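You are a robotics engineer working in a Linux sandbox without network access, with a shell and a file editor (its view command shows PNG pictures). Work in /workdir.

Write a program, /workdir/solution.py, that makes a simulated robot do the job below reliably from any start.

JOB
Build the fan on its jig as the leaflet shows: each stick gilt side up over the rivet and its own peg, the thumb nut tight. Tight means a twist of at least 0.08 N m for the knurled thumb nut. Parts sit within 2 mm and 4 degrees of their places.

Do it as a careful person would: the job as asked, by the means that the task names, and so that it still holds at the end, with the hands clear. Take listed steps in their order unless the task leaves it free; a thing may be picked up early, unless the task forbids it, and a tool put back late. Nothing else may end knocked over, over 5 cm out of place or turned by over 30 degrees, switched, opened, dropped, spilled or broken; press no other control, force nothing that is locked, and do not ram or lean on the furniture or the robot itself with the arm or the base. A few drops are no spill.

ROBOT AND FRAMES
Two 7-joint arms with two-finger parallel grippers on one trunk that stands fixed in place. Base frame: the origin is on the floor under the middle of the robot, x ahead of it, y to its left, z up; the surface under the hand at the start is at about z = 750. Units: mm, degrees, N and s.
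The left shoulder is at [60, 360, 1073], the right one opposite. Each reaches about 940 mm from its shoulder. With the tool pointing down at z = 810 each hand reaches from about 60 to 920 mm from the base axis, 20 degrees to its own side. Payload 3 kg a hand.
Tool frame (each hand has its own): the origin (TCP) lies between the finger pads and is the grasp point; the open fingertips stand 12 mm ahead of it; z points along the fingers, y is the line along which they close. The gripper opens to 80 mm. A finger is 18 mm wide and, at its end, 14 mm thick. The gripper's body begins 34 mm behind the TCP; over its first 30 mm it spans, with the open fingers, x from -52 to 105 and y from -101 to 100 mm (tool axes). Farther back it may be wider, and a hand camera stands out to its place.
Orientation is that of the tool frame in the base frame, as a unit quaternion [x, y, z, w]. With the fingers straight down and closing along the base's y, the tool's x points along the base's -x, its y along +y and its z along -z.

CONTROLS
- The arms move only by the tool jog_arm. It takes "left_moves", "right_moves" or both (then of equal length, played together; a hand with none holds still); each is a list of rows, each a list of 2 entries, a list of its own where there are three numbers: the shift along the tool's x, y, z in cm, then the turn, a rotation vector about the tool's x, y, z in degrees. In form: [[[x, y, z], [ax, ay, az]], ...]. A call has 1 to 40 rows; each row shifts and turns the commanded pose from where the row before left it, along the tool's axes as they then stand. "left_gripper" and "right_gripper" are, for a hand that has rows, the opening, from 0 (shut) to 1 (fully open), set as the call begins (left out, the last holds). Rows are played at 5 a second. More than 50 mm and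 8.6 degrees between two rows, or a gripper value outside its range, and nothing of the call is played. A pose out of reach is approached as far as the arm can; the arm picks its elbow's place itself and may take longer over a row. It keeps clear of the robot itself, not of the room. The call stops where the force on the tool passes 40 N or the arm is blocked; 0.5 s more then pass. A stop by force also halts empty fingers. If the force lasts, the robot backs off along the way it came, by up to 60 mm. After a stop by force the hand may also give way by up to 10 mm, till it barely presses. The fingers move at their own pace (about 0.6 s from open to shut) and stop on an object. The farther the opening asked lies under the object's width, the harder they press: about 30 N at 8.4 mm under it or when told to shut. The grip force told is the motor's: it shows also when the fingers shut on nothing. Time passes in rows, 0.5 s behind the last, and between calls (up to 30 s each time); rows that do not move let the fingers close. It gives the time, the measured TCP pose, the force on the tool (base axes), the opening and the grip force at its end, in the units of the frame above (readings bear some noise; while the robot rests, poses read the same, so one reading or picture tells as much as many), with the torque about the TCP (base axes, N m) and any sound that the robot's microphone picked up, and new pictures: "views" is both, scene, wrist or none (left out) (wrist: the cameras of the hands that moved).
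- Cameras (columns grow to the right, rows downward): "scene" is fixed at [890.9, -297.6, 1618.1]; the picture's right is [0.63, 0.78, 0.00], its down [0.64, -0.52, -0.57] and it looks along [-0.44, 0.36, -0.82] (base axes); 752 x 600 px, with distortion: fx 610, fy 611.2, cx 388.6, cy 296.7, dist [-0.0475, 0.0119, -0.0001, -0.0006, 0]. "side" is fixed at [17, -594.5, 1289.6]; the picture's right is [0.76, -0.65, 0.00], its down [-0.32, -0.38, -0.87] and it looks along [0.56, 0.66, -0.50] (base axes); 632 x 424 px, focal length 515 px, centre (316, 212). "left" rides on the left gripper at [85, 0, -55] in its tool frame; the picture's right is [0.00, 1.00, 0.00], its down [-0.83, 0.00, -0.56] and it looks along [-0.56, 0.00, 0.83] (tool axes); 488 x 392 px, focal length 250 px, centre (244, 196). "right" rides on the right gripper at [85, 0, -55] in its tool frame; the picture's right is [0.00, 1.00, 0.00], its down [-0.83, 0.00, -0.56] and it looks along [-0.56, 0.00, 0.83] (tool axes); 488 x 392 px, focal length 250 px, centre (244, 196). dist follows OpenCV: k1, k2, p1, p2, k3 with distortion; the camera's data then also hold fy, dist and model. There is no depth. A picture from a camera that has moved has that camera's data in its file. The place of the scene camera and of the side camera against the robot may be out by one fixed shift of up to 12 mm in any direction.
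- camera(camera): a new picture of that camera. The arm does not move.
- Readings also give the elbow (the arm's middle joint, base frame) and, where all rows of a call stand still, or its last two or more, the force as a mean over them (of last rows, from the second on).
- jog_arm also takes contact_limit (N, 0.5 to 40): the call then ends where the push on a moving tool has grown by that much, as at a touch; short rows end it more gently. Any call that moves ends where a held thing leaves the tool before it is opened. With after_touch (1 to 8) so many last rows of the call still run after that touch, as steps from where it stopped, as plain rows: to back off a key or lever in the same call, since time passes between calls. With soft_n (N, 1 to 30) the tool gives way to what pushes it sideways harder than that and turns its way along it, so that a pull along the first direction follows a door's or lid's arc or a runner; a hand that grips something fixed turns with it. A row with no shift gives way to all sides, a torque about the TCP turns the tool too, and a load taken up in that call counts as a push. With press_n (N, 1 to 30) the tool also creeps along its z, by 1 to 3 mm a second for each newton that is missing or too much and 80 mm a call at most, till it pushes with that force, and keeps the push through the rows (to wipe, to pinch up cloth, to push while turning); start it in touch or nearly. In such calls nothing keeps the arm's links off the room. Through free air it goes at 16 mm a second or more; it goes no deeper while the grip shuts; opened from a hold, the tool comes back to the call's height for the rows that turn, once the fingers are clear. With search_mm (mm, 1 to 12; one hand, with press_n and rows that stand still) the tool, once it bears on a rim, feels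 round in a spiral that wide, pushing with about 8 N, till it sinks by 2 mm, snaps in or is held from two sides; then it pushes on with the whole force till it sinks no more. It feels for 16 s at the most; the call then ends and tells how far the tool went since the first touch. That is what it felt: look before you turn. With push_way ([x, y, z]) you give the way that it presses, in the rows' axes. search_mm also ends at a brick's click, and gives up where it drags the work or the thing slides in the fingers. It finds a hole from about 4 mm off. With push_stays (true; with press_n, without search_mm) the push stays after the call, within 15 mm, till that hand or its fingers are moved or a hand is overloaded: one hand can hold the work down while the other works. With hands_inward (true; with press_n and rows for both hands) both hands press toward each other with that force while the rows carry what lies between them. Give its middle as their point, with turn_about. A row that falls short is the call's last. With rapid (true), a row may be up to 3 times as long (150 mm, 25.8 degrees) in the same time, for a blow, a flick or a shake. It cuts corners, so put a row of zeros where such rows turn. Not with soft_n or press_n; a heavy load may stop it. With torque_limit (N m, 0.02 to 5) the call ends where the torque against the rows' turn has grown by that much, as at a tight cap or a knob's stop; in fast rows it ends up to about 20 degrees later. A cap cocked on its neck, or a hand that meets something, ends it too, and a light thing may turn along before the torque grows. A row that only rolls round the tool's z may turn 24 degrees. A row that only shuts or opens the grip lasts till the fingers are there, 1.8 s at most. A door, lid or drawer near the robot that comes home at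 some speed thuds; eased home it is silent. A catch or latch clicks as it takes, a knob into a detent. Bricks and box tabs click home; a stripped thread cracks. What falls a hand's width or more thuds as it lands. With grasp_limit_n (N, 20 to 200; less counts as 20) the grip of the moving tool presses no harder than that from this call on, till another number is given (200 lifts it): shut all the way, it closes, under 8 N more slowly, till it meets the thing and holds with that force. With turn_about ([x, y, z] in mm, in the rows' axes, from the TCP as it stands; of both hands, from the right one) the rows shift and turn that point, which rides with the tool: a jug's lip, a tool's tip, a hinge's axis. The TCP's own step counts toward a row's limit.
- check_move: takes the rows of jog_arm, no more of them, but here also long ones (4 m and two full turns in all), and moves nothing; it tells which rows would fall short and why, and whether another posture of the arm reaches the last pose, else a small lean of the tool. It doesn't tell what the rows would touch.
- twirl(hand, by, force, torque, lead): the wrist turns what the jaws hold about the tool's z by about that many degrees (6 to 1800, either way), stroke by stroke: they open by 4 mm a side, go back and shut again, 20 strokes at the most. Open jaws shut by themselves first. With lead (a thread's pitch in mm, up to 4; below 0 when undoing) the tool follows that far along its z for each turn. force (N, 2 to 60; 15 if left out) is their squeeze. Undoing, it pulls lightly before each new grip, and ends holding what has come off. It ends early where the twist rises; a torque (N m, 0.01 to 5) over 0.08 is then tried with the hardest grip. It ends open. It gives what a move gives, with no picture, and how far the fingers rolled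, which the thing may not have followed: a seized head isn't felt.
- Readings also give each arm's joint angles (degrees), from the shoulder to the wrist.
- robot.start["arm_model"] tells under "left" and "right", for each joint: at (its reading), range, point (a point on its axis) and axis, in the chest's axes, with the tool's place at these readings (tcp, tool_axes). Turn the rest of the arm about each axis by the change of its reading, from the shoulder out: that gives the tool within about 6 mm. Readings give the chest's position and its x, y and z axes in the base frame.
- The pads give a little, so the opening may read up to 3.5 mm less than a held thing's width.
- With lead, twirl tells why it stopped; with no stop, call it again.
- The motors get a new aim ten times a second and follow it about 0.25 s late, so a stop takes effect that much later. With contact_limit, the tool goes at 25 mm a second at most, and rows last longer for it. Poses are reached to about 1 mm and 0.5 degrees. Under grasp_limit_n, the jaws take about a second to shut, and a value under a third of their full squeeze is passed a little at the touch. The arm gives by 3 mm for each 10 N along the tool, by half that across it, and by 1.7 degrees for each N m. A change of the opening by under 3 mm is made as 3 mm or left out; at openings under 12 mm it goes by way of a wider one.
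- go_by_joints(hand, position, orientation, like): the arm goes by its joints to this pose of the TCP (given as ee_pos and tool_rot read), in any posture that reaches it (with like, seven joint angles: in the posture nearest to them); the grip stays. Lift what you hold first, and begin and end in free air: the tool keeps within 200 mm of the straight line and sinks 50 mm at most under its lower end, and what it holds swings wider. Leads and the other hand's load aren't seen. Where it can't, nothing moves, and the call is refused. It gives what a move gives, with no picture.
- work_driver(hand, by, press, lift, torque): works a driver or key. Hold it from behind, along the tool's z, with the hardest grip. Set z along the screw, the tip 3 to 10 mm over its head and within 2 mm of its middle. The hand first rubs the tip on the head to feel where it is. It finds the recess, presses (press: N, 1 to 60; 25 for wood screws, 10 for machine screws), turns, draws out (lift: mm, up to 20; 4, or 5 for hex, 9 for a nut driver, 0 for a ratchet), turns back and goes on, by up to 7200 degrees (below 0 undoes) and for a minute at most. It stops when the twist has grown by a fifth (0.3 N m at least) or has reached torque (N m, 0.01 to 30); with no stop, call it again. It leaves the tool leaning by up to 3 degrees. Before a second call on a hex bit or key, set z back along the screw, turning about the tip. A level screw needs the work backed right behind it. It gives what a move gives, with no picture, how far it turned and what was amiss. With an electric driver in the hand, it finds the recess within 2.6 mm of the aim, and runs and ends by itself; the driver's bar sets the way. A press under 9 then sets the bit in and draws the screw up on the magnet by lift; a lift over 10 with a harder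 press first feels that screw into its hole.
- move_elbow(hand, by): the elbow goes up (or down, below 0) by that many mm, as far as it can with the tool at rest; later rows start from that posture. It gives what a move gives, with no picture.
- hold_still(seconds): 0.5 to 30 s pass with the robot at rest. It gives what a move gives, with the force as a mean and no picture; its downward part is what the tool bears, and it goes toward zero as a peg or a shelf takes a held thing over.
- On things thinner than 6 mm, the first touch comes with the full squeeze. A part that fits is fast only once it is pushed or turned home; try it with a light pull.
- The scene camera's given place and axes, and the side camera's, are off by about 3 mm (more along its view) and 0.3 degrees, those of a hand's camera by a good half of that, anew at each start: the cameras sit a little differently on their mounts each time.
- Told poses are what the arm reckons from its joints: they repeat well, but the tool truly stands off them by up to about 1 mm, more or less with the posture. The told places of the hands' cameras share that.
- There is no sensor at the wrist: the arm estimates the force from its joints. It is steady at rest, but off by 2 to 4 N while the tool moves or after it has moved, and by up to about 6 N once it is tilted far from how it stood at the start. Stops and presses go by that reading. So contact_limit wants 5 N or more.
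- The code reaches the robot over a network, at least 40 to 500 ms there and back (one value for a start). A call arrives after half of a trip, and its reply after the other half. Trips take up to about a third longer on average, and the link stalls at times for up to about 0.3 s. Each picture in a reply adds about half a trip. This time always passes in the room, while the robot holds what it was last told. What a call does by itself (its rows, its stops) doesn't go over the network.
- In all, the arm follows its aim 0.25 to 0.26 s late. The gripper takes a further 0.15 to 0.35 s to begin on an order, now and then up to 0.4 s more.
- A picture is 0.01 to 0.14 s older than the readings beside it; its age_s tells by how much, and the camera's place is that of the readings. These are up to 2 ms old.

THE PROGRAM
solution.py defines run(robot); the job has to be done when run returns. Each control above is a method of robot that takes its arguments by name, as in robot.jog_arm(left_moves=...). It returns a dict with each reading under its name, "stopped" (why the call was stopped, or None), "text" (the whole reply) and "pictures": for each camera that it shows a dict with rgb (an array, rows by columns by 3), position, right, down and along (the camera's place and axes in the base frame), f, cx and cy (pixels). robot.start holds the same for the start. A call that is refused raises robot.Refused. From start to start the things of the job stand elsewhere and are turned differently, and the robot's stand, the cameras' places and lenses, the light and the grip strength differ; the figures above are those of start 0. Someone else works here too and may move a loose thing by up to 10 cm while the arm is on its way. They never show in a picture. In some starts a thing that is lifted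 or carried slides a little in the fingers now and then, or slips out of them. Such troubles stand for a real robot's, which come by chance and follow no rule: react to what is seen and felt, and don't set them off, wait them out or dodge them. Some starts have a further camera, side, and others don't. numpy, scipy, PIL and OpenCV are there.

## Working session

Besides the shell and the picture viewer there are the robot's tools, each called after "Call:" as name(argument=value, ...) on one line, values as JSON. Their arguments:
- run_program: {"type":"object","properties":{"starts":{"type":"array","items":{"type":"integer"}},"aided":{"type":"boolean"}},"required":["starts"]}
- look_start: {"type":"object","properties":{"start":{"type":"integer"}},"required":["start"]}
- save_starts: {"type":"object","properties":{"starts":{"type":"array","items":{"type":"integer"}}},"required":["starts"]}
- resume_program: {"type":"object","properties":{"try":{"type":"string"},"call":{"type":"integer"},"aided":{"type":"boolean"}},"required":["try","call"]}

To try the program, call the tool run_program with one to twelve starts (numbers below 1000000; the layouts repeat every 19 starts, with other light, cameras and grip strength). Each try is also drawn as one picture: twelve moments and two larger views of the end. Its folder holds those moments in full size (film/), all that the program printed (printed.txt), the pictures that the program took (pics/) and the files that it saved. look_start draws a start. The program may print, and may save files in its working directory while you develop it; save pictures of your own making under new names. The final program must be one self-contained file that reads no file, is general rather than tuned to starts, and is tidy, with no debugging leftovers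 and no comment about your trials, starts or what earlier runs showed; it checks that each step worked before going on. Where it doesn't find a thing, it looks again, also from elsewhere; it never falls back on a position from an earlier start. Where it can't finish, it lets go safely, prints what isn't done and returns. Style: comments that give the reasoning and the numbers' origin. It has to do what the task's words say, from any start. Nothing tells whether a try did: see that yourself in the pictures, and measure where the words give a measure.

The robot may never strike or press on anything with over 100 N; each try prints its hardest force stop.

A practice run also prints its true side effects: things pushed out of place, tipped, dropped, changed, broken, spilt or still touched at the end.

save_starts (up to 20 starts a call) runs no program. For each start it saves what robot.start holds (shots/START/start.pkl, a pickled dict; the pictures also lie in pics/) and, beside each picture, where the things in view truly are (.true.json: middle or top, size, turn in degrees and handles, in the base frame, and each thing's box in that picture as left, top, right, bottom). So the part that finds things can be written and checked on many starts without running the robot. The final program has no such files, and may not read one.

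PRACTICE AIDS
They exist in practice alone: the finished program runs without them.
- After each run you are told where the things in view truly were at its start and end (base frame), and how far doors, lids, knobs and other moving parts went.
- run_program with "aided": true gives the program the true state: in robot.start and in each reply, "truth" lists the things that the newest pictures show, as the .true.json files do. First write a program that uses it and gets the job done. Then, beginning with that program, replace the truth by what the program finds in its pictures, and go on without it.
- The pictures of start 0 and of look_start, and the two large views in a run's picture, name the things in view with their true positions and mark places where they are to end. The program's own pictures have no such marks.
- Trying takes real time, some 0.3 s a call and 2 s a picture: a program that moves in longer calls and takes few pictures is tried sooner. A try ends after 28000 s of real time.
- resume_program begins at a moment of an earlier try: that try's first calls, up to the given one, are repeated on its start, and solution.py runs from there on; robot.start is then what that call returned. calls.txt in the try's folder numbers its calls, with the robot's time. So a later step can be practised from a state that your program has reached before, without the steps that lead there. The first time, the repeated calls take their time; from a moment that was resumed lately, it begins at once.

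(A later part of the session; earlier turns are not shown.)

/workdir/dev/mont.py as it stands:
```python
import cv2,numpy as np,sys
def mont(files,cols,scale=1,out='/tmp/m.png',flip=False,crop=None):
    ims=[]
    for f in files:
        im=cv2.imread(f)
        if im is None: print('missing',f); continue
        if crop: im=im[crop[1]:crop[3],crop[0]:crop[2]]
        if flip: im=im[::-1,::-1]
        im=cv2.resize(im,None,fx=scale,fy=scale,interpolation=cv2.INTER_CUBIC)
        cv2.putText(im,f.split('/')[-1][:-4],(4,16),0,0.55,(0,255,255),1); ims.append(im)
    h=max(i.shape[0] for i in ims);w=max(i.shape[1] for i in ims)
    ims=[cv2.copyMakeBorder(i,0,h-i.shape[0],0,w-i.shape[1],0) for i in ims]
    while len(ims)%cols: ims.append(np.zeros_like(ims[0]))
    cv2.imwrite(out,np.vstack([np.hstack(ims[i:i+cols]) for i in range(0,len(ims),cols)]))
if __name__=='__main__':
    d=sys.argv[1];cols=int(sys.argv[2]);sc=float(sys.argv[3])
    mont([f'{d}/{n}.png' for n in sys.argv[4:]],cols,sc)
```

Call:
run_program(starts=[0], aided=true)

```text
start 0: the program ran to its end; ended at 29 s after 14 calls; force stops 0; side effects: none; picture: runs/017_start0/film.png
truly, at the start (base frame, mm): fan jig middle [493.0, 100.0, 780.0], turned -90.0 degrees; fan rivet middle [336.0, 104.0, 775.0], turned -54.0 degrees; fan guard stick middle [373.0, 397.0, 770.0], turned 90.0 degrees; red fan stick middle [538.0, -196.0, 770.0], turned -90.0 degrees; orange fan stick middle [503.0, 397.0, 770.0], turned 90.0 degrees; yellow fan stick middle [343.0, -196.0, 770.0], turned -90.0 degrees; green fan stick middle [603.0, -196.0, 770.0], turned -90.0 degrees; teal fan stick middle [438.0, 397.0, 770.0], turned 90.0 degrees; blue fan stick middle [408.0, -196.0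, 770.0], turned -90.0 degrees; purple fan stick middle [568.0, 397.0, 770.0], turned 90.0 degrees; fan guard stick middle [473.0, -196.0, 770.0], turned -90.0 degrees; knurled thumb nut middle [326.0, 275.0, 766.0], turned 4.0 degrees; fan leaflet middle [766.0, 92.0, 883.0], turned -89.0 degrees; fan kit board middle [468.0, 100.0, 759.0], turned -90.0 degrees
truly, at the end (base frame, mm): fan jig middle [493.0, 100.0, 780.0], turned -90.0 degrees; fan rivet middle [336.0, 104.0, 775.0], turned -54.0 degrees; fan guard stick middle [373.0, 397.0, 770.0], turned 90.0 degrees; red fan stick middle [538.0, -196.0, 770.0], turned -90.0 degrees; orange fan stick middle [503.0, 397.0, 770.0], turned 90.0 degrees; yellow fan stick middle [343.0, -196.0, 770.0], turned -90.0 degrees; green fan stick middle [603.0, -196.0, 770.0], turned -90.0 degrees; teal fan stick middle [438.0, 397.0, 770.0], turned 90.0 degrees; blue fan stick middle [408.0, -196.0, 770.0], turned -90.0 degrees; purple fan stick middle [568.0, 397.0, 770.0], turned 90.0 degrees; fan guard stick middle [473.0, -196.0, 770.0], turned -90.0 degrees; knurled thumb nut middle [326.0, 275.0, 766.0], turned 4.0 degrees; fan leaflet middle [766.0, 92.0, 883.0], turned -89.0 degrees; fan kit board middle [468.0, 100.0, 759.0], turned -90.0 degrees
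```

```bash
cd /workdir; cat runs/017_start0/log.txt | cut -c1-200; python3 dev/mont.py runs/017_start0 3 1 v003 v006 v001 v004 v005 v002 v007
```

```text
    l t=0.0 [ 613.   265.1 1055.4] h 0.0 sw [ 0.   -0.11] w 80.1 gf 0.1 f [0. 0. 0.] q7 10.0 
    r t=0.0 [ 546.6 -222.9 1090.7] h 0.0 sw [0. 0.] w 80.1 gf 0.1 f [0. 0. 0.] q7 15.0 
    r t=2.2 [ 659.1 -219.7  996.6] h 0.0 sw [ 0.12 34.19] w 80.1 gf 0.1 f [1.3 0.1 1.2] q7 12.1 
    r t=3.5 [ 659.1 -219.8  996.6] h 0.0 sw [ 0.12 34.19] w 80.1 gf 0.1 f [1.3 0.  1.3] q7 12.1 
  look v001
    r t=6.1 [ 459.4 -220.   996.9] h 0.0 sw [ 0.12 34.19] w 80.1 gf 0.1 f [0.5 1.  0.1] q7 12.5 
    r t=7.5 [ 459.6 -220.   996.8] h 0.0 sw [ 0.12 34.19] w 80.1 gf 0.1 f [0.5 1.  0.1] q7 12.5 
  look v002
    l t=10.0 [659.6 420.1 996.8] h 0.0 sw [ 0.   34.08] w 80.1 gf 0.0 f [ 0.5 -1.1  0.1] q7 -5.0 
    l t=11.3 [659.6 420.  997. ] h 0.0 sw [ 0.12 34.08] w 80.1 gf 0.1 f [ 0.6 -1.1 -0.1] q7 -5.0 
  look v003
    l t=13.9 [458.8 420.1 996.6] h 0.0 sw [ 0.   34.19] w 80.1 gf 0.0 f [ 0.4 -0.6 -0.4] q7 -5.4 
    l t=15.4 [459.  420.1 996.8] h 0.0 sw [ 0.   34.19] w 80.1 gf 0.1 f [ 0.6 -0.4 -0.4] q7 -5.4 
  look v004
    l t=18.5 [458.9  99.4 997.9] h -0.1 sw [-0.27 34.44] w 80.1 gf 0.0 f [ 0.7 -0.6  0.1] q7 23.4 
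    l t=20.0 [459.   99.6 997.9] h -0.1 sw [-0.27 34.44] w 80.1 gf 0.0 f [ 0.6 -0.6  0.1] q7 23.4 
  look v005
    l t=22.6 [659.3 100.  995.8] h 0.1 sw [ 0.27 34.44] w 80.1 gf 0.1 f [ 1.1 -0.9  0.7] q7 23.5 
    l t=24.1 [659.2 100.  996. ] h 0.1 sw [ 0.27 34.44] w 80.1 gf 0.1 f [ 1.  -0.9  0.7] q7 23.5 
  look v006
    l t=27.0 [ 620.   100.2 1000.2] h -0.1 sw [  0.14 -20.15] w 80.1 gf 0.2 f [ 0.7 -0.7  0.4] q7 40.2 
    l t=28.5 [ 620.   100.3 1000.1] h -0.1 sw [  0.14 -20.04] w 80.1 gf 0.1 f [ 0.6 -0.6  0.4] q7 40.2 
  look v007
```

View /tmp/m.png

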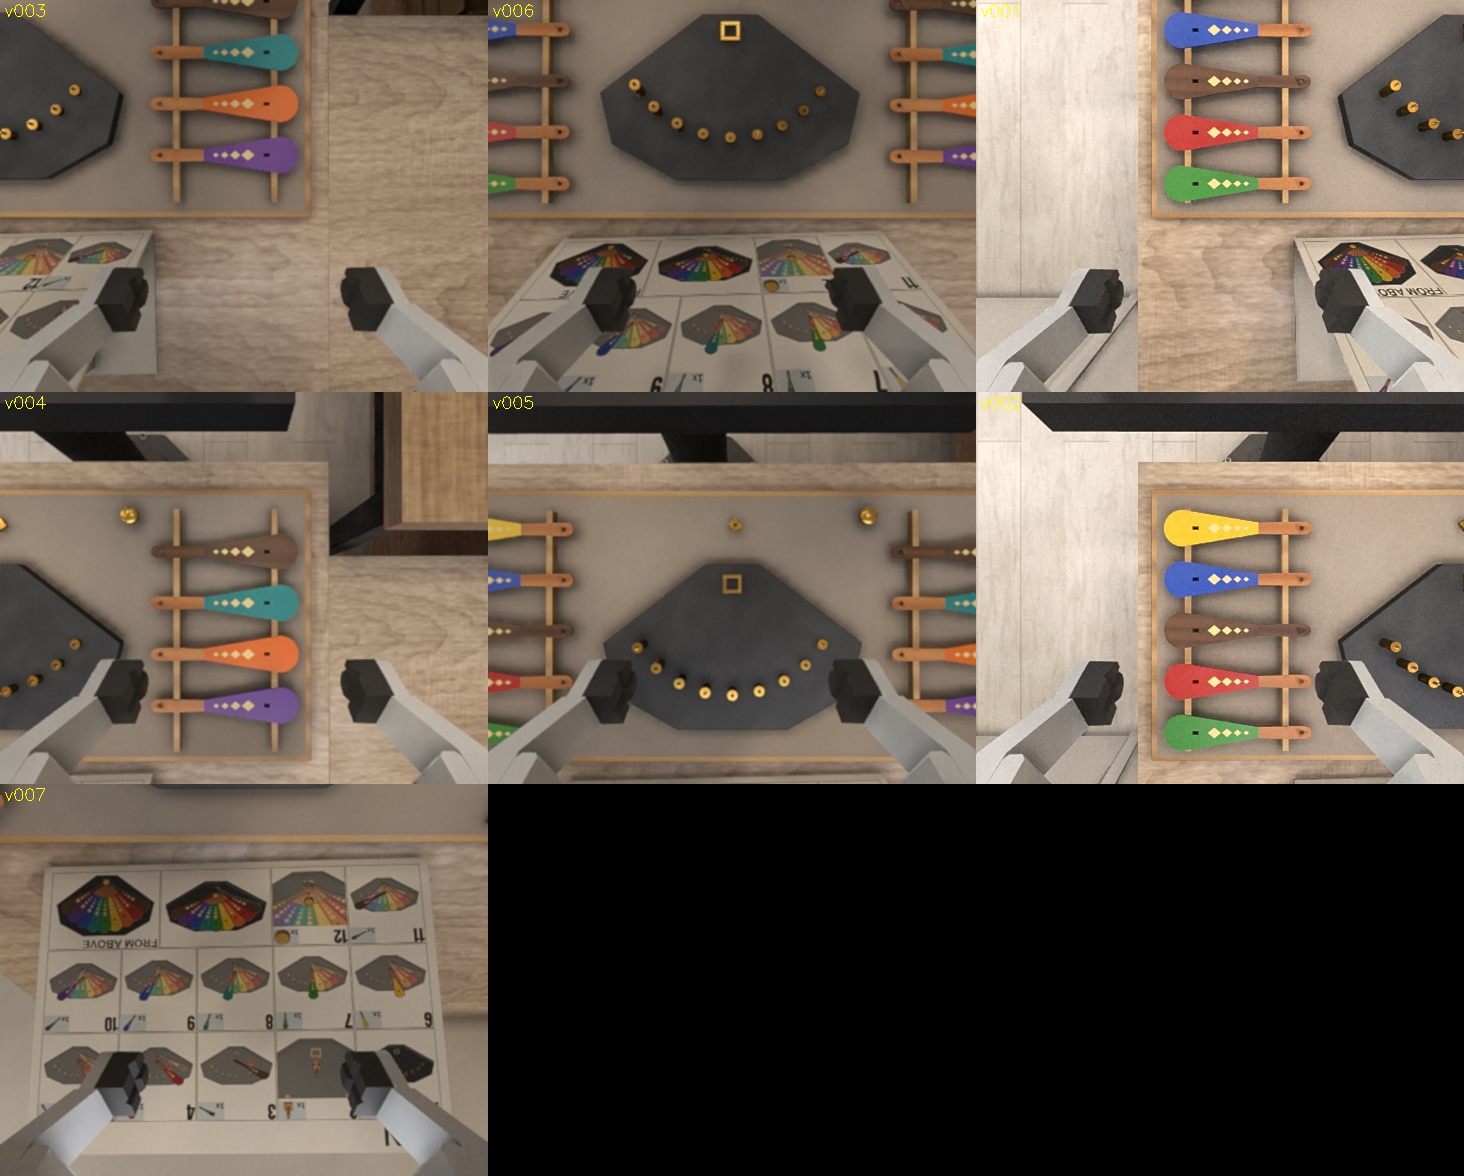

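Call:
run_program(starts=[20,21,22,23,24,25,26,27,28], aided=true)

```text
start 20: the program ran to its end; ended at 30 s after 14 calls; force stops 0; side effects: none; picture: runs/018_start20/film.png
truly, at the start (base frame, mm): fan jig middle [493.0, 50.0, 780.0], turned -90.0 degrees; fan rivet middle [308.0, 286.0, 775.0], turned -58.0 degrees; fan guard stick middle [373.0, 347.0, 770.0], turned 90.0 degrees; red fan stick middle [538.0, -246.0, 770.0], turned -90.0 degrees; orange fan stick middle [503.0, 347.0, 770.0], turned 90.0 degrees; yellow fan stick middle [343.0, -246.0, 770.0], turned -90.0 degrees; green fan stick middle [603.0, -246.0, 770.0], turned -90.0 degrees; teal fan stick middle [438.0, 347.0, 770.0], turned 90.0 degrees; blue fan stick middle [408.0, -246.0, 770.0], turned -90.0 degrees; purple fan stick middle [568.0, 347.0, 770.0], turned 90.0 degrees; fan guard stick middle [473.0, -246.0, 770.0], turned -90.0 degrees; knurled thumb nut middle [626.0, -74.0, 766.0], turned 148.0 degrees; fan kit board middle [468.0, 50.0, 759.0], turned -90.0 degrees; fan leaflet middle [789.0, -4.0, 883.0], turned -96.0 degrees
truly, at the end (base frame, mm): fan jig middle [493.0, 50.0, 780.0], turned -90.0 degrees; fan rivet middle [308.0, 286.0, 775.0], turned -58.0 degrees; fan guard stick middle [373.0, 347.0, 770.0], turned 90.0 degrees; red fan stick middle [538.0, -246.0, 770.0], turned -90.0 degrees; orange fan stick middle [503.0, 347.0, 770.0], turned 90.0 degrees; yellow fan stick middle [343.0, -246.0, 770.0], turned -90.0 degrees; green fan stick middle [603.0, -246.0, 770.0], turned -90.0 degrees; teal fan stick middle [438.0, 347.0, 770.0], turned 90.0 degrees; blue fan stick middle [408.0, -246.0, 770.0], turned -90.0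 degrees; purple fan stick middle [568.0, 347.0, 770.0], turned 90.0 degrees; fan guard stick middle [473.0, -246.0, 770.0], turned -90.0 degrees; knurled thumb nut middle [626.0, -74.0, 766.0], turned 148.0 degrees; fan leaflet middle [789.0, -4.0, 883.0], turned -96.0 degrees; fan kit board middle [468.0, 50.0, 759.0], turned -90.0 degrees

start 21: the program ran to its end; ended at 24 s after 14 calls; force stops 0; side effects: none; picture: runs/018_start21/film.png
truly, at the start (base frame, mm): fan jig middle [493.0, 50.0, 780.0], turned -90.0 degrees; fan rivet middle [361.0, -35.0, 775.0], turned -177.0 degrees; fan guard stick middle [373.0, 347.0, 770.0], turned 90.0 degrees; red fan stick middle [538.0, -246.0, 770.0], turned -90.0 degrees; orange fan stick middle [503.0, 347.0, 770.0], turned 90.0 degrees; yellow fan stick middle [343.0, -246.0, 770.0], turned -90.0 degrees; green fan stick middle [603.0, -246.0, 770.0], turned -90.0 degrees; teal fan stick middle [438.0, 347.0, 770.0], turned 90.0 degrees; blue fan stick middle [408.0, -246.0, 770.0], turned -90.0 degrees; purple fan stick middle [568.0, 347.0, 770.0], turned 90.0 degrees; fan guard stick middle [473.0, -246.0, 770.0], turned -90.0 degrees; knurled thumb nut middle [267.0, 253.0, 757.0], turned 113.0 degrees; fan kit board middle [468.0, 50.0, 759.0], turned -90.0 degrees; fan leaflet middle [779.0, 34.0, 883.0], turned -86.0 degrees
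truly, at the end (base frame, mm): fan jig middle [493.0, 50.0, 780.0], turned -90.0 degrees; fan rivet middle [361.0, -35.0, 775.0], turned -177.0 degrees; fan guard stick middle [373.0, 347.0, 770.0], turned 90.0 degrees; red fan stick middle [538.0, -246.0, 770.0], turned -90.0 degrees; orange fan stick middle [503.0, 347.0, 770.0], turned 90.0 degrees; yellow fan stick middle [343.0, -246.0, 770.0], turned -90.0 degrees; green fan stick middle [603.0, -246.0, 770.0], turned -90.0 degrees; teal fan stick middle [438.0, 347.0, 770.0], turned 90.0 degrees; blue fan stick middle [408.0, -246.0, 770.0], turned -90.0 degrees; purple fan stick middle [568.0, 347.0, 770.0], turned 90.0 degrees; fan guard stick middle [473.0, -246.0, 770.0], turned -90.0 degrees; knurled thumb nut middle [267.0, 253.0, 757.0], turned 113.0 degrees; fan leaflet middle [779.0, 34.0, 883.0], turned -86.0 degrees; fan kit board middle [468.0, 50.0, 759.0], turned -90.0 degrees

start 22: the program ran to its end; ended at 26 s after 14 calls; force stops 0; side effects: none; picture: runs/018_start22/film.png
truly, at the start (base frame, mm): fan jig middle [493.0, 50.0, 780.0], turned -90.0 degrees; fan rivet middle [350.0, 96.0, 775.0], turned -46.0 degrees; fan guard stick middle [373.0, 347.0, 770.0], turned 90.0 degrees; red fan stick middle [538.0, -246.0, 770.0], turned -90.0 degrees; orange fan stick middle [503.0, 347.0, 770.0], turned 90.0 degrees; yellow fan stick middle [343.0, -246.0, 770.0], turned -90.0 degrees; green fan stick middle [603.0, -246.0, 770.0], turned -90.0 degrees; teal fan stick middle [438.0, 347.0, 770.0], turned 90.0 degrees; blue fan stick middle [408.0, -246.0, 770.0], turned -90.0 degrees; purple fan stick middle [568.0, 347.0, 770.0], turned 90.0 degrees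; fan guard stick middle [473.0, -246.0, 770.0], turned -90.0 degrees; knurled thumb nut middle [321.0, 207.0, 766.0], turned 154.0 degrees; fan kit board middle [468.0, 50.0, 759.0], turned -90.0 degrees; fan leaflet middle [782.0, 14.0, 883.0], turned -93.0 degrees
truly, at the end (base frame, mm): fan jig middle [493.0, 50.0, 780.0], turned -90.0 degrees; fan rivet middle [350.0, 96.0, 775.0], turned -46.0 degrees; fan guard stick middle [373.0, 347.0, 770.0], turned 90.0 degrees; red fan stick middle [538.0, -246.0, 770.0], turned -90.0 degrees; orange fan stick middle [503.0, 347.0, 770.0], turned 90.0 degrees; yellow fan stick middle [343.0, -246.0, 770.0], turned -90.0 degrees; green fan stick middle [603.0, -246.0, 770.0], turned -90.0 degrees; teal fan stick middle [438.0, 347.0, 770.0], turned 90.0 degrees; blue fan stick middle [408.0, -246.0, 770.0], turned -90.0 degrees; purple fan stick middle [568.0, 347.0, 770.0], turned 90.0 degrees; fan guard stick middle [473.0, -246.0, 770.0], turned -90.0 degrees; knurled thumb nut middle [321.0, 207.0, 766.0], turned 154.0 degrees; fan leaflet middle [782.0, 14.0, 883.0], turned -93.0 degrees; fan kit board middle [468.0, 50.0, 759.0], turned -90.0 degrees

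start 23: the program ran to its end; ended at 22 s after 14 calls; force stops 0; side effects: none; picture: runs/018_start23/film.png
truly, at the start (base frame, mm): fan jig middle [493.0, 100.0, 780.0], turned -90.0 degrees; fan rivet middle [294.0, 210.0, 775.0], turned 16.0 degrees; fan guard stick middle [373.0, 397.0, 770.0], turned 90.0 degrees; red fan stick middle [538.0, -196.0, 770.0], turned -90.0 degrees; orange fan stick middle [503.0, 397.0, 770.0], turned 90.0 degrees; yellow fan stick middle [343.0, -196.0, 770.0], turned -90.0 degrees; green fan stick middle [603.0, -196.0, 770.0], turned -90.0 degrees; teal fan stick middle [438.0, 397.0, 770.0], turned 90.0 degrees; blue fan stick middle [408.0, -196.0, 770.0], turned -90.0 degrees; purple fan stick middle [568.0, 397.0, 770.0], turned 90.0 degrees; fan guard stick middle [473.0, -196.0, 770.0], turned -90.0 degrees; knurled thumb nut middle [308.0, 252.0, 766.0], turned 75.0 degrees; fan kit board middle [468.0, 100.0, 759.0], turned -90.0 degrees; fan leaflet middle [792.0, 51.0, 883.0], turned -94.0 degrees
truly, at the end (base frame, mm): fan jig middle [493.0, 100.0, 780.0], turned -90.0 degrees; fan rivet middle [294.0, 210.0, 775.0], turned 16.0 degrees; fan guard stick middle [373.0, 397.0, 770.0], turned 90.0 degrees; red fan stick middle [538.0, -196.0, 770.0], turned -90.0 degrees; orange fan stick middle [503.0, 397.0, 770.0], turned 90.0 degrees; yellow fan stick middle [343.0, -196.0, 770.0], turned -90.0 degrees; green fan stick middle [603.0, -196.0, 770.0], turned -90.0 degrees; teal fan stick middle [438.0, 397.0, 770.0], turned 90.0 degrees; blue fan stick middle [408.0, -196.0, 770.0], turned -90.0 degrees; purple fan stick middle [568.0, 397.0, 770.0], turned 90.0 degrees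; fan guard stick middle [473.0, -196.0, 770.0], turned -90.0 degrees; knurled thumb nut middle [308.0, 252.0, 766.0], turned 75.0 degrees; fan leaflet middle [792.0, 51.0, 883.0], turned -94.0 degrees; fan kit board middle [468.0, 100.0, 759.0], turned -90.0 degrees

start 24: the program ran to its end; ended at 22 s after 14 calls; force stops 0; side effects: none; picture: runs/018_start24/film.png
truly, at the start (base frame, mm): fan jig middle [493.0, 50.0, 780.0], turned -90.0 degrees; fan rivet middle [256.0, 79.0, 766.0], turned 86.0 degrees; fan guard stick middle [373.0, 347.0, 770.0], turned 90.0 degrees; red fan stick middle [538.0, -246.0, 770.0], turned -90.0 degrees; orange fan stick middle [503.0, 347.0, 770.0], turned 90.0 degrees; yellow fan stick middle [343.0, -246.0, 770.0], turned -90.0 degrees; green fan stick middle [603.0, -246.0, 770.0], turned -90.0 degrees; teal fan stick middle [438.0, 347.0, 770.0], turned 90.0 degrees; blue fan stick middle [408.0, -246.0, 770.0], turned -90.0 degrees; purple fan stick middle [568.0, 347.0, 770.0], turned 90.0 degrees; fan guard stick middle [473.0, -246.0, 770.0], turned -90.0 degrees; knurled thumb nut middle [357.0, 128.0, 766.0], turned 72.0 degrees; fan leaflet middle [768.0, 5.0, 883.0], turned -88.0 degrees; fan kit board middle [468.0, 50.0, 759.0], turned -90.0 degrees
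truly, at the end (base frame, mm): fan jig middle [493.0, 50.0, 780.0], turned -90.0 degrees; fan rivet middle [256.0, 79.0, 766.0], turned 86.0 degrees; fan guard stick middle [373.0, 347.0, 770.0], turned 90.0 degrees; red fan stick middle [538.0, -246.0, 770.0], turned -90.0 degrees; orange fan stick middle [503.0, 347.0, 770.0], turned 90.0 degrees; yellow fan stick middle [343.0, -246.0, 770.0], turned -90.0 degrees; green fan stick middle [603.0, -246.0, 770.0], turned -90.0 degrees; teal fan stick middle [438.0, 347.0, 770.0], turned 90.0 degrees; blue fan stick middle [408.0, -246.0, 770.0], turned -90.0 degrees; purple fan stick middle [568.0, 347.0, 770.0], turned 90.0 degrees; fan guard stick middle [473.0, -246.0, 770.0], turned -90.0 degrees; knurled thumb nut middle [357.0, 128.0, 766.0], turned 72.0 degrees; fan leaflet middle [768.0, 5.0, 883.0], turned -88.0 degrees; fan kit board middle [468.0, 50.0, 759.0], turned -90.0 degrees

start 25: the program ran to its end; ended at 23 s after 14 calls; force stops 0; side effects: none; picture: runs/018_start25/film.png
truly, at the start (base frame, mm): fan jig middle [525.0, 103.0, 780.0], turned 9.0 degrees; fan rivet middle [426.0, 351.0, 775.0], turned 125.0 degrees; fan guard stick middle [473.0, 347.0, 770.0], turned 90.0 degrees; red fan stick middle [638.0, -246.0, 770.0], turned -90.0 degrees; orange fan stick middle [603.0, 347.0, 770.0], turned 90.0 degrees; yellow fan stick middle [443.0, -246.0, 770.0], turned -90.0 degrees; green fan stick middle [703.0, -246.0, 770.0], turned -90.0 degrees; teal fan stick middle [538.0, 347.0, 770.0], turned 90.0 degrees; blue fan stick middle [508.0, -246.0, 770.0], turned -90.0 degrees; purple fan stick middle [668.0, 347.0, 770.0], turned 90.0 degrees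; fan guard stick middle [573.0, -246.0, 770.0], turned -90.0 degrees; knurled thumb nut middle [365.0, -275.0, 757.0], turned 134.0 degrees; fan leaflet middle [874.0, 104.0, 883.0], turned -90.0 degrees; fan kit board middle [568.0, 50.0, 759.0], turned -90.0 degrees
truly, at the end (base frame, mm): fan jig middle [525.0, 103.0, 780.0], turned 9.0 degrees; fan rivet middle [426.0, 351.0, 775.0], turned 125.0 degrees; fan guard stick middle [473.0, 347.0, 770.0], turned 90.0 degrees; red fan stick middle [638.0, -246.0, 770.0], turned -90.0 degrees; orange fan stick middle [603.0, 347.0, 770.0], turned 90.0 degrees; yellow fan stick middle [443.0, -246.0, 770.0], turned -90.0 degrees; green fan stick middle [703.0, -246.0, 770.0], turned -90.0 degrees; teal fan stick middle [538.0, 347.0, 770.0], turned 90.0 degrees; blue fan stick middle [508.0, -246.0, 770.0], turned -90.0 degrees; purple fan stick middle [668.0, 347.0, 770.0], turned 90.0 degrees; fan guard stick middle [573.0, -246.0, 770.0], turned -90.0 degrees; knurled thumb nut middle [365.0, -275.0, 757.0], turned 134.0 degrees; fan kit board middle [568.0, 50.0, 759.0], turned -90.0 degrees; fan leaflet middle [874.0, 104.0, 883.0], turned -90.0 degrees

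start 26: the program ran to its end; ended at 25 s after 14 calls; force stops 0; side effects: none; picture: runs/018_start26/film.png
truly, at the start (base frame, mm): fan jig middle [493.0, 50.0, 780.0], turned -90.0 degrees; fan rivet middle [293.0, 375.0, 775.0], turned -57.0 degrees; fan guard stick middle [373.0, 347.0, 770.0], turned 90.0 degrees; red fan stick middle [538.0, -246.0, 770.0], turned -90.0 degrees; orange fan stick middle [503.0, 347.0, 770.0], turned 90.0 degrees; yellow fan stick middle [343.0, -246.0, 770.0], turned -90.0 degrees; green fan stick middle [603.0, -246.0, 770.0], turned -90.0 degrees; teal fan stick middle [438.0, 347.0, 770.0], turned 90.0 degrees; blue fan stick middle [408.0, -246.0, 770.0], turned -90.0 degrees; purple fan stick middle [568.0, 347.0, 770.0], turned 90.0 degrees; fan guard stick middle [473.0, -246.0, 770.0], turned -90.0 degrees; knurled thumb nut middle [278.0, 57.0, 757.0], turned -111.0 degrees; fan leaflet middle [788.0, 52.0, 883.0], turned -89.0 degrees; fan kit board middle [468.0, 50.0, 759.0], turned -90.0 degrees
truly, at the end (base frame, mm): fan jig middle [493.0, 50.0, 780.0], turned -90.0 degrees; fan rivet middle [293.0, 375.0, 775.0], turned -57.0 degrees; fan guard stick middle [373.0, 347.0, 770.0], turned 90.0 degrees; red fan stick middle [538.0, -246.0, 770.0], turned -90.0 degrees; orange fan stick middle [503.0, 347.0, 770.0], turned 90.0 degrees; yellow fan stick middle [343.0, -246.0, 770.0], turned -90.0 degrees; green fan stick middle [603.0, -246.0, 770.0], turned -90.0 degrees; teal fan stick middle [438.0, 347.0, 770.0], turned 90.0 degrees; blue fan stick middle [408.0, -246.0, 770.0], turned -90.0 degrees; purple fan stick middle [568.0, 347.0, 770.0], turned 90.0 degrees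; fan guard stick middle [473.0, -246.0, 770.0], turned -90.0 degrees; knurled thumb nut middle [278.0, 57.0, 757.0], turned -111.0 degrees; fan leaflet middle [788.0, 52.0, 883.0], turned -89.0 degrees; fan kit board middle [468.0, 50.0, 759.0], turned -90.0 degrees

start 27: the program ran to its end; ended at 24 s after 14 calls; force stops 0; side effects: none; picture: runs/018_start27/film.png
truly, at the start (base frame, mm): fan jig middle [543.0, 100.0, 780.0], turned -90.0 degrees; fan rivet middle [347.0, 225.0, 775.0], turned -90.0 degrees; fan guard stick middle [423.0, 397.0, 770.0], turned 90.0 degrees; red fan stick middle [588.0, -196.0, 770.0], turned -90.0 degrees; orange fan stick middle [553.0, 397.0, 770.0], turned 90.0 degrees; yellow fan stick middle [393.0, -196.0, 770.0], turned -90.0 degrees; green fan stick middle [653.0, -196.0, 770.0], turned -90.0 degrees; teal fan stick middle [488.0, 397.0, 770.0], turned 90.0 degrees; blue fan stick middle [458.0, -196.0, 770.0], turned -90.0 degrees; purple fan stick middle [618.0, 397.0, 770.0], turned 90.0 degrees; fan guard stick middle [523.0, -196.0, 770.0], turned -90.0 degrees; knurled thumb nut middle [326.0, 133.0, 760.0], turned 74.0 degrees; fan kit board middle [518.0, 100.0, 759.0], turned -90.0 degrees; fan leaflet middle [824.0, 89.0, 883.0], turned -93.0 degrees
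truly, at the end (base frame, mm): fan jig middle [543.0, 100.0, 780.0], turned -90.0 degrees; fan rivet middle [347.0, 225.0, 775.0], turned -90.0 degrees; fan guard stick middle [423.0, 397.0, 770.0], turned 90.0 degrees; red fan stick middle [588.0, -196.0, 770.0], turned -90.0 degrees; orange fan stick middle [553.0, 397.0, 770.0], turned 90.0 degrees; yellow fan stick middle [393.0, -196.0, 770.0], turned -90.0 degrees; green fan stick middle [653.0, -196.0, 770.0], turned -90.0 degrees; teal fan stick middle [488.0, 397.0, 770.0], turned 90.0 degrees; blue fan stick middle [458.0, -196.0, 770.0], turned -90.0 degrees; purple fan stick middle [618.0, 397.0, 770.0], turned 90.0 degrees; fan guard stick middle [523.0, -196.0, 770.0], turned -90.0 degrees; knurled thumb nut middle [326.0, 133.0, 760.0], turned 74.0 degrees; fan leaflet middle [824.0, 89.0, 883.0], turned -93.0 degrees; fan kit board middle [518.0, 100.0, 759.0], turned -90.0 degrees

start 28: the program ran to its end; ended at 23 s after 14 calls; force stops 0; side effects: none; picture: runs/018_start28/film.png
truly, at the start (base frame, mm): fan jig middle [493.0, 50.0, 780.0], turned -90.0 degrees; fan rivet middle [305.0, -117.0, 775.0], turned 178.0 degrees; fan guard stick middle [373.0, 347.0, 770.0], turned 90.0 degrees; red fan stick middle [538.0, -246.0, 770.0], turned -90.0 degrees; orange fan stick middle [503.0, 347.0, 770.0], turned 90.0 degrees; yellow fan stick middle [343.0, -246.0, 770.0], turned -90.0 degrees; green fan stick middle [603.0, -246.0, 770.0], turned -90.0 degrees; teal fan stick middle [438.0, 347.0, 770.0], turned 90.0 degrees; blue fan stick middle [408.0, -246.0, 770.0], turned -90.0 degrees; purple fan stick middle [568.0, 347.0, 770.0], turned 90.0 degrees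; fan guard stick middle [473.0, -246.0, 770.0], turned -90.0 degrees; knurled thumb nut middle [348.0, 15.0, 766.0], turned 132.0 degrees; fan kit board middle [468.0, 50.0, 759.0], turned -90.0 degrees; fan leaflet middle [766.0, 86.0, 883.0], turned -90.0 degrees
truly, at the end (base frame, mm): fan jig middle [493.0, 50.0, 780.0], turned -90.0 degrees; fan rivet middle [305.0, -117.0, 775.0], turned 178.0 degrees; fan guard stick middle [373.0, 347.0, 770.0], turned 90.0 degrees; red fan stick middle [538.0, -246.0, 770.0], turned -90.0 degrees; orange fan stick middle [503.0, 347.0, 770.0], turned 90.0 degrees; yellow fan stick middle [343.0, -246.0, 770.0], turned -90.0 degrees; green fan stick middle [603.0, -246.0, 770.0], turned -90.0 degrees; teal fan stick middle [438.0, 347.0, 770.0], turned 90.0 degrees; blue fan stick middle [408.0, -246.0, 770.0], turned -90.0 degrees; purple fan stick middle [568.0, 347.0, 770.0], turned 90.0 degrees; fan guard stick middle [473.0, -246.0, 770.0], turned -90.0 degrees; knurled thumb nut middle [348.0, 15.0, 766.0], turned 132.0 degrees; fan leaflet middle [766.0, 86.0, 883.0], turned -90.0 degrees; fan kit board middle [468.0, 50.0, 759.0], turned -90.0 degrees
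```

Call:
run_program(starts=[29,30,31,32,33,34,35,36,37], aided=true)

```text
start 29: the program ran to its end; ended at 22 s after 14 calls; force stops 0; side effects: none; picture: runs/019_start29/film.png
truly, at the start (base frame, mm): fan jig middle [493.0, 50.0, 780.0], turned -90.0 degrees; fan rivet middle [327.0, 337.0, 775.0], turned 137.0 degrees; fan guard stick middle [373.0, 347.0, 770.0], turned 90.0 degrees; red fan stick middle [538.0, -246.0, 770.0], turned -90.0 degrees; orange fan stick middle [503.0, 347.0, 770.0], turned 90.0 degrees; yellow fan stick middle [343.0, -246.0, 770.0], turned -90.0 degrees; green fan stick middle [603.0, -246.0, 770.0], turned -90.0 degrees; teal fan stick middle [438.0, 347.0, 770.0], turned 90.0 degrees; blue fan stick middle [408.0, -246.0, 770.0], turned -90.0 degrees; purple fan stick middle [568.0, 347.0, 770.0], turned 90.0 degrees; fan guard stick middle [473.0, -246.0, 770.0], turned -90.0 degrees; knurled thumb nut middle [297.0, -28.0, 766.0], turned 157.0 degrees; fan leaflet middle [780.0, 45.0, 883.0], turned -93.0 degrees; fan kit board middle [468.0, 50.0, 759.0], turned -90.0 degrees
truly, at the end (base frame, mm): fan jig middle [493.0, 50.0, 780.0], turned -90.0 degrees; fan rivet middle [327.0, 337.0, 775.0], turned 137.0 degrees; fan guard stick middle [373.0, 347.0, 770.0], turned 90.0 degrees; red fan stick middle [538.0, -246.0, 770.0], turned -90.0 degrees; orange fan stick middle [503.0, 347.0, 770.0], turned 90.0 degrees; yellow fan stick middle [343.0, -246.0, 770.0], turned -90.0 degrees; green fan stick middle [603.0, -246.0, 770.0], turned -90.0 degrees; teal fan stick middle [438.0, 347.0, 770.0], turned 90.0 degrees; blue fan stick middle [408.0, -246.0, 770.0], turned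 -90.0 degrees; purple fan stick middle [568.0, 347.0, 770.0], turned 90.0 degrees; fan guard stick middle [473.0, -246.0, 770.0], turned -90.0 degrees; knurled thumb nut middle [297.0, -28.0, 766.0], turned 157.0 degrees; fan leaflet middle [780.0, 45.0, 883.0], turned -93.0 degrees; fan kit board middle [468.0, 50.0, 759.0], turned -90.0 degrees

start 30: the program ran to its end; ended at 23 s after 14 calls; force stops 0; side effects: none; picture: runs/019_start30/film.png
truly, at the start (base frame, mm): fan jig middle [543.0, 100.0, 780.0], turned -90.0 degrees; fan rivet middle [379.0, 437.0, 775.0], turned -174.0 degrees; fan guard stick middle [423.0, 397.0, 770.0], turned 90.0 degrees; red fan stick middle [588.0, -196.0, 770.0], turned -90.0 degrees; orange fan stick middle [553.0, 397.0, 770.0], turned 90.0 degrees; yellow fan stick middle [393.0, -196.0, 770.0], turned -90.0 degrees; green fan stick middle [653.0, -196.0, 770.0], turned -90.0 degrees; teal fan stick middle [488.0, 397.0, 770.0], turned 90.0 degrees; blue fan stick middle [458.0, -196.0, 770.0], turned -90.0 degrees; purple fan stick middle [618.0, 397.0, 770.0], turned 90.0 degrees; fan guard stick middle [523.0, -196.0, 770.0], turned -90.0 degrees; knurled thumb nut middle [318.0, 18.0, 757.0], turned 120.0 degrees; fan kit board middle [518.0, 100.0, 759.0], turned -90.0 degrees; fan leaflet middle [819.0, 84.0, 883.0], turned -92.0 degrees
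truly, at the end (base frame, mm): fan jig middle [543.0, 100.0, 780.0], turned -90.0 degrees; fan rivet middle [379.0, 437.0, 775.0], turned -174.0 degrees; fan guard stick middle [423.0, 397.0, 770.0], turned 90.0 degrees; red fan stick middle [588.0, -196.0, 770.0], turned -90.0 degrees; orange fan stick middle [553.0, 397.0, 770.0], turned 90.0 degrees; yellow fan stick middle [393.0, -196.0, 770.0], turned -90.0 degrees; green fan stick middle [653.0, -196.0, 770.0], turned -90.0 degrees; teal fan stick middle [488.0, 397.0, 770.0], turned 90.0 degrees; blue fan stick middle [458.0, -196.0, 770.0], turned -90.0 degrees; purple fan stick middle [618.0, 397.0, 770.0], turned 90.0 degrees; fan guard stick middle [523.0, -196.0, 770.0], turned -90.0 degrees; knurled thumb nut middle [318.0, 18.0, 757.0], turned 120.0 degrees; fan leaflet middle [819.0, 84.0, 883.0], turned -92.0 degrees; fan kit board middle [518.0, 100.0, 759.0], turned -90.0 degrees

start 31: the program ran to its end; ended at 27 s after 14 calls; force stops 0; side effects: none; picture: runs/019_start31/film.png
truly, at the start (base frame, mm): fan jig middle [474.0, 52.0, 780.0], turned -17.0 degrees; fan rivet middle [274.0, -166.0, 766.0], turned -81.0 degrees; fan guard stick middle [373.0, 347.0, 770.0], turned 90.0 degrees; red fan stick middle [538.0, -246.0, 770.0], turned -90.0 degrees; orange fan stick middle [503.0, 347.0, 770.0], turned 90.0 degrees; yellow fan stick middle [343.0, -246.0, 770.0], turned -90.0 degrees; green fan stick middle [603.0, -246.0, 770.0], turned -90.0 degrees; teal fan stick middle [438.0, 347.0, 770.0], turned 90.0 degrees; blue fan stick middle [408.0, -246.0, 770.0], turned -90.0 degrees; purple fan stick middle [568.0, 347.0, 770.0], turned 90.0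 degrees; fan guard stick middle [473.0, -246.0, 770.0], turned -90.0 degrees; knurled thumb nut middle [257.0, -131.0, 757.0], turned -104.0 degrees; fan kit board middle [468.0, 50.0, 759.0], turned -90.0 degrees; fan leaflet middle [781.0, -20.0, 883.0], turned -91.0 degrees
truly, at the end (base frame, mm): fan jig middle [474.0, 52.0, 780.0], turned -17.0 degrees; fan rivet middle [274.0, -166.0, 766.0], turned -81.0 degrees; fan guard stick middle [373.0, 347.0, 770.0], turned 90.0 degrees; red fan stick middle [538.0, -246.0, 770.0], turned -90.0 degrees; orange fan stick middle [503.0, 347.0, 770.0], turned 90.0 degrees; yellow fan stick middle [343.0, -246.0, 770.0], turned -90.0 degrees; green fan stick middle [603.0, -246.0, 770.0], turned -90.0 degrees; teal fan stick middle [438.0, 347.0, 770.0], turned 90.0 degrees; blue fan stick middle [408.0, -246.0, 770.0], turned -90.0 degrees; purple fan stick middle [568.0, 347.0, 770.0], turned 90.0 degrees; fan guard stick middle [473.0, -246.0, 770.0], turned -90.0 degrees; knurled thumb nut middle [257.0, -131.0, 757.0], turned -104.0 degrees; fan leaflet middle [781.0, -20.0, 883.0], turned -91.0 degrees; fan kit board middle [468.0, 50.0, 759.0], turned -90.0 degrees

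start 32: the program ran to its end; ended at 30 s after 14 calls; force stops 0; side effects: none; picture: runs/019_start32/film.png
truly, at the start (base frame, mm): fan jig middle [493.0, 50.0, 780.0], turned -90.0 degrees; fan rivet middle [326.0, 310.0, 775.0], turned 180.0 degrees; fan guard stick middle [373.0, 347.0, 770.0], turned 90.0 degrees; red fan stick middle [538.0, -246.0, 770.0], turned -90.0 degrees; orange fan stick middle [503.0, 347.0, 770.0], turned 90.0 degrees; yellow fan stick middle [343.0, -246.0, 770.0], turned -90.0 degrees; green fan stick middle [603.0, -246.0, 770.0], turned -90.0 degrees; teal fan stick middle [438.0, 347.0, 770.0], turned 90.0 degrees; blue fan stick middle [408.0, -246.0, 770.0], turned -90.0 degrees; purple fan stick middle [568.0, 347.0, 770.0], turned 90.0 degrees; fan guard stick middle [473.0, -246.0, 770.0], turned -90.0 degrees; knurled thumb nut middle [313.0, -98.0, 766.0], turned -40.0 degrees; fan kit board middle [468.0, 50.0, 759.0], turned -90.0 degrees; fan leaflet middle [784.0, -10.0, 883.0], turned -84.0 degrees
truly, at the end (base frame, mm): fan jig middle [493.0, 50.0, 780.0], turned -90.0 degrees; fan rivet middle [326.0, 310.0, 775.0], turned 180.0 degrees; fan guard stick middle [373.0, 347.0, 770.0], turned 90.0 degrees; red fan stick middle [538.0, -246.0, 770.0], turned -90.0 degrees; orange fan stick middle [503.0, 347.0, 770.0], turned 90.0 degrees; yellow fan stick middle [343.0, -246.0, 770.0], turned -90.0 degrees; green fan stick middle [603.0, -246.0, 770.0], turned -90.0 degrees; teal fan stick middle [438.0, 347.0, 770.0], turned 90.0 degrees; blue fan stick middle [408.0, -246.0, 770.0], turned -90.0 degrees; purple fan stick middle [568.0, 347.0, 770.0], turned 90.0 degrees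; fan guard stick middle [473.0, -246.0, 770.0], turned -90.0 degrees; knurled thumb nut middle [313.0, -98.0, 766.0], turned -40.0 degrees; fan leaflet middle [784.0, -10.0, 883.0], turned -84.0 degrees; fan kit board middle [468.0, 50.0, 759.0], turned -90.0 degrees

start 33: the program ran to its end; ended at 23 s after 14 calls; force stops 0; side effects: none; picture: runs/019_start33/film.png
truly, at the start (base frame, mm): fan jig middle [493.0, 100.0, 780.0], turned -90.0 degrees; fan rivet middle [332.0, -50.0, 775.0], turned -154.0 degrees; fan guard stick middle [373.0, 397.0, 770.0], turned 90.0 degrees; red fan stick middle [538.0, -196.0, 770.0], turned -90.0 degrees; orange fan stick middle [503.0, 397.0, 770.0], turned 90.0 degrees; yellow fan stick middle [343.0, -196.0, 770.0], turned -90.0 degrees; green fan stick middle [603.0, -196.0, 770.0], turned -90.0 degrees; teal fan stick middle [438.0, 397.0, 770.0], turned 90.0 degrees; blue fan stick middle [408.0, -196.0, 770.0], turned -90.0 degrees; purple fan stick middle [568.0, 397.0, 770.0], turned 90.0 degrees; fan guard stick middle [473.0, -196.0, 770.0], turned -90.0 degrees; knurled thumb nut middle [337.0, 126.0, 766.0], turned -148.0 degrees; fan kit board middle [468.0, 100.0, 759.0], turned -90.0 degrees; fan leaflet middle [777.0, 158.0, 883.0], turned -93.0 degrees
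truly, at the end (base frame, mm): fan jig middle [493.0, 100.0, 780.0], turned -90.0 degrees; fan rivet middle [332.0, -50.0, 775.0], turned -154.0 degrees; fan guard stick middle [373.0, 397.0, 770.0], turned 90.0 degrees; red fan stick middle [538.0, -196.0, 770.0], turned -90.0 degrees; orange fan stick middle [503.0, 397.0, 770.0], turned 90.0 degrees; yellow fan stick middle [343.0, -196.0, 770.0], turned -90.0 degrees; green fan stick middle [603.0, -196.0, 770.0], turned -90.0 degrees; teal fan stick middle [438.0, 397.0, 770.0], turned 90.0 degrees; blue fan stick middle [408.0, -196.0, 770.0], turned -90.0 degrees; purple fan stick middle [568.0, 397.0, 770.0], turned 90.0 degrees; fan guard stick middle [473.0, -196.0, 770.0], turned -90.0 degrees; knurled thumb nut middle [337.0, 126.0, 766.0], turned -148.0 degrees; fan leaflet middle [777.0, 158.0, 883.0], turned -93.0 degrees; fan kit board middle [468.0, 100.0, 759.0], turned -90.0 degrees

start 34: the program ran to its end; ended at 24 s after 14 calls; force stops 0; side effects: none; picture: runs/019_start34/film.png
truly, at the start (base frame, mm): fan jig middle [493.0, 50.0, 780.0], turned -90.0 degrees; fan rivet middle [329.0, 205.0, 775.0], turned -78.0 degrees; fan guard stick middle [373.0, 347.0, 770.0], turned 90.0 degrees; red fan stick middle [538.0, -246.0, 770.0], turned -90.0 degrees; orange fan stick middle [503.0, 347.0, 770.0], turned 90.0 degrees; yellow fan stick middle [343.0, -246.0, 770.0], turned -90.0 degrees; green fan stick middle [603.0, -246.0, 770.0], turned -90.0 degrees; teal fan stick middle [438.0, 347.0, 770.0], turned 90.0 degrees; blue fan stick middle [408.0, -246.0, 770.0], turned -90.0 degrees; purple fan stick middle [568.0, 347.0, 770.0], turned 90.0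 degrees; fan guard stick middle [473.0, -246.0, 770.0], turned -90.0 degrees; knurled thumb nut middle [289.0, 184.0, 766.0], turned -80.0 degrees; fan leaflet middle [767.0, 71.0, 883.0], turned -89.0 degrees; fan kit board middle [468.0, 50.0, 759.0], turned -90.0 degrees
truly, at the end (base frame, mm): fan jig middle [493.0, 50.0, 780.0], turned -90.0 degrees; fan rivet middle [329.0, 205.0, 775.0], turned -78.0 degrees; fan guard stick middle [373.0, 347.0, 770.0], turned 90.0 degrees; red fan stick middle [538.0, -246.0, 770.0], turned -90.0 degrees; orange fan stick middle [503.0, 347.0, 770.0], turned 90.0 degrees; yellow fan stick middle [343.0, -246.0, 770.0], turned -90.0 degrees; green fan stick middle [603.0, -246.0, 770.0], turned -90.0 degrees; teal fan stick middle [438.0, 347.0, 770.0], turned 90.0 degrees; blue fan stick middle [408.0, -246.0, 770.0], turned -90.0 degrees; purple fan stick middle [568.0, 347.0, 770.0], turned 90.0 degrees; fan guard stick middle [473.0, -246.0, 770.0], turned -90.0 degrees; knurled thumb nut middle [289.0, 184.0, 766.0], turned -80.0 degrees; fan leaflet middle [767.0, 71.0, 883.0], turned -89.0 degrees; fan kit board middle [468.0, 50.0, 759.0], turned -90.0 degrees

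start 35: the program ran to its end; ended at 23 s after 14 calls; force stops 0; side effects: none; picture: runs/019_start35/film.png
truly, at the start (base frame, mm): fan jig middle [461.0, -12.0, 780.0], turned 0.0 degrees; fan rivet middle [350.0, 168.0, 775.0], turned 152.0 degrees; fan guard stick middle [373.0, 347.0, 770.0], turned 90.0 degrees; red fan stick middle [538.0, -246.0, 770.0], turned -90.0 degrees; orange fan stick middle [503.0, 347.0, 770.0], turned 90.0 degrees; yellow fan stick middle [343.0, -246.0, 770.0], turned -90.0 degrees; green fan stick middle [603.0, -246.0, 770.0], turned -90.0 degrees; teal fan stick middle [438.0, 347.0, 770.0], turned 90.0 degrees; blue fan stick middle [408.0, -246.0, 770.0], turned -90.0 degrees; purple fan stick middle [568.0, 347.0, 770.0], turned 90.0 degrees; fan guard stick middle [473.0, -246.0, 770.0], turned -90.0 degrees; knurled thumb nut middle [307.0, 163.0, 766.0], turned -23.0 degrees; fan kit board middle [468.0, 50.0, 759.0], turned -90.0 degrees; fan leaflet middle [783.0, 91.0, 883.0], turned -85.0 degrees
truly, at the end (base frame, mm): fan jig middle [461.0, -12.0, 780.0], turned 0.0 degrees; fan rivet middle [350.0, 168.0, 775.0], turned 152.0 degrees; fan guard stick middle [373.0, 347.0, 770.0], turned 90.0 degrees; red fan stick middle [538.0, -246.0, 770.0], turned -90.0 degrees; orange fan stick middle [503.0, 347.0, 770.0], turned 90.0 degrees; yellow fan stick middle [343.0, -246.0, 770.0], turned -90.0 degrees; green fan stick middle [603.0, -246.0, 770.0], turned -90.0 degrees; teal fan stick middle [438.0, 347.0, 770.0], turned 90.0 degrees; blue fan stick middle [408.0, -246.0, 770.0], turned -90.0 degrees; purple fan stick middle [568.0, 347.0, 770.0], turned 90.0 degrees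; fan guard stick middle [473.0, -246.0, 770.0], turned -90.0 degrees; knurled thumb nut middle [307.0, 163.0, 766.0], turned -23.0 degrees; fan leaflet middle [783.0, 91.0, 883.0], turned -85.0 degrees; fan kit board middle [468.0, 50.0, 759.0], turned -90.0 degrees

start 36: the program ran to its end; ended at 25 s after 14 calls; force stops 0; side effects: none; picture: runs/019_start36/film.png
truly, at the start (base frame, mm): fan jig middle [493.0, 50.0, 780.0], turned -90.0 degrees; fan rivet middle [306.0, 436.0, 775.0], turned 163.0 degrees; fan guard stick middle [373.0, 347.0, 770.0], turned 90.0 degrees; red fan stick middle [538.0, -246.0, 770.0], turned -90.0 degrees; orange fan stick middle [503.0, 347.0, 770.0], turned 90.0 degrees; yellow fan stick middle [343.0, -246.0, 770.0], turned -90.0 degrees; green fan stick middle [603.0, -246.0, 770.0], turned -90.0 degrees; teal fan stick middle [438.0, 347.0, 770.0], turned 90.0 degrees; blue fan stick middle [408.0, -246.0, 770.0], turned -90.0 degrees; purple fan stick middle [568.0, 347.0, 770.0], turned 90.0 degrees; fan guard stick middle [473.0, -246.0, 770.0], turned -90.0 degrees; knurled thumb nut middle [308.0, 92.0, 766.0], turned -101.0 degrees; fan kit board middle [468.0, 50.0, 759.0], turned -90.0 degrees; fan leaflet middle [786.0, 104.0, 883.0], turned -90.0 degrees
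truly, at the end (base frame, mm): fan jig middle [493.0, 50.0, 780.0], turned -90.0 degrees; fan rivet middle [306.0, 436.0, 775.0], turned 163.0 degrees; fan guard stick middle [373.0, 347.0, 770.0], turned 90.0 degrees; red fan stick middle [538.0, -246.0, 770.0], turned -90.0 degrees; orange fan stick middle [503.0, 347.0, 770.0], turned 90.0 degrees; yellow fan stick middle [343.0, -246.0, 770.0], turned -90.0 degrees; green fan stick middle [603.0, -246.0, 770.0], turned -90.0 degrees; teal fan stick middle [438.0, 347.0, 770.0], turned 90.0 degrees; blue fan stick middle [408.0, -246.0, 770.0], turned -90.0 degrees; purple fan stick middle [568.0, 347.0, 770.0], turned 90.0 degrees; fan guard stick middle [473.0, -246.0, 770.0], turned -90.0 degrees; knurled thumb nut middle [308.0, 92.0, 766.0], turned -101.0 degrees; fan leaflet middle [786.0, 104.0, 883.0], turned -90.0 degrees; fan kit board middle [468.0, 50.0, 759.0], turned -90.0 degrees

start 37: the program ran to its end; ended at 24 s after 14 calls; force stops 0; side effects: none; picture: runs/019_start37/film.png
truly, at the start (base frame, mm): fan jig middle [493.0, 150.0, 780.0], turned -90.0 degrees; fan rivet middle [302.0, 66.0, 775.0], turned 93.0 degrees; fan guard stick middle [373.0, 447.0, 770.0], turned 90.0 degrees; red fan stick middle [538.0, -146.0, 770.0], turned -90.0 degrees; orange fan stick middle [503.0, 447.0, 770.0], turned 90.0 degrees; yellow fan stick middle [343.0, -146.0, 770.0], turned -90.0 degrees; green fan stick middle [603.0, -146.0, 770.0], turned -90.0 degrees; teal fan stick middle [438.0, 447.0, 770.0], turned 90.0 degrees; blue fan stick middle [408.0, -146.0, 770.0], turned -90.0 degrees; purple fan stick middle [568.0, 447.0, 770.0], turned 90.0 degrees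; fan guard stick middle [473.0, -146.0, 770.0], turned -90.0 degrees; knurled thumb nut middle [266.0, -43.0, 757.0], turned 1.0 degrees; fan kit board middle [468.0, 150.0, 759.0], turned -90.0 degrees; fan leaflet middle [785.0, 191.0, 883.0], turned -94.0 degrees
truly, at the end (base frame, mm): fan jig middle [493.0, 150.0, 780.0], turned -90.0 degrees; fan rivet middle [302.0, 66.0, 775.0], turned 93.0 degrees; fan guard stick middle [373.0, 447.0, 770.0], turned 90.0 degrees; red fan stick middle [538.0, -146.0, 770.0], turned -90.0 degrees; orange fan stick middle [503.0, 447.0, 770.0], turned 90.0 degrees; yellow fan stick middle [343.0, -146.0, 770.0], turned -90.0 degrees; green fan stick middle [603.0, -146.0, 770.0], turned -90.0 degrees; teal fan stick middle [438.0, 447.0, 770.0], turned 90.0 degrees; blue fan stick middle [408.0, -146.0, 770.0], turned -90.0 degrees; purple fan stick middle [568.0, 447.0, 770.0], turned 90.0 degrees; fan guard stick middle [473.0, -146.0, 770.0], turned -90.0 degrees; knurled thumb nut middle [266.0, -43.0, 757.0], turned 1.0 degrees; fan leaflet middle [785.0, 191.0, 883.0], turned -94.0 degrees; fan kit board middle [468.0, 150.0, 759.0], turned -90.0 degrees
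```

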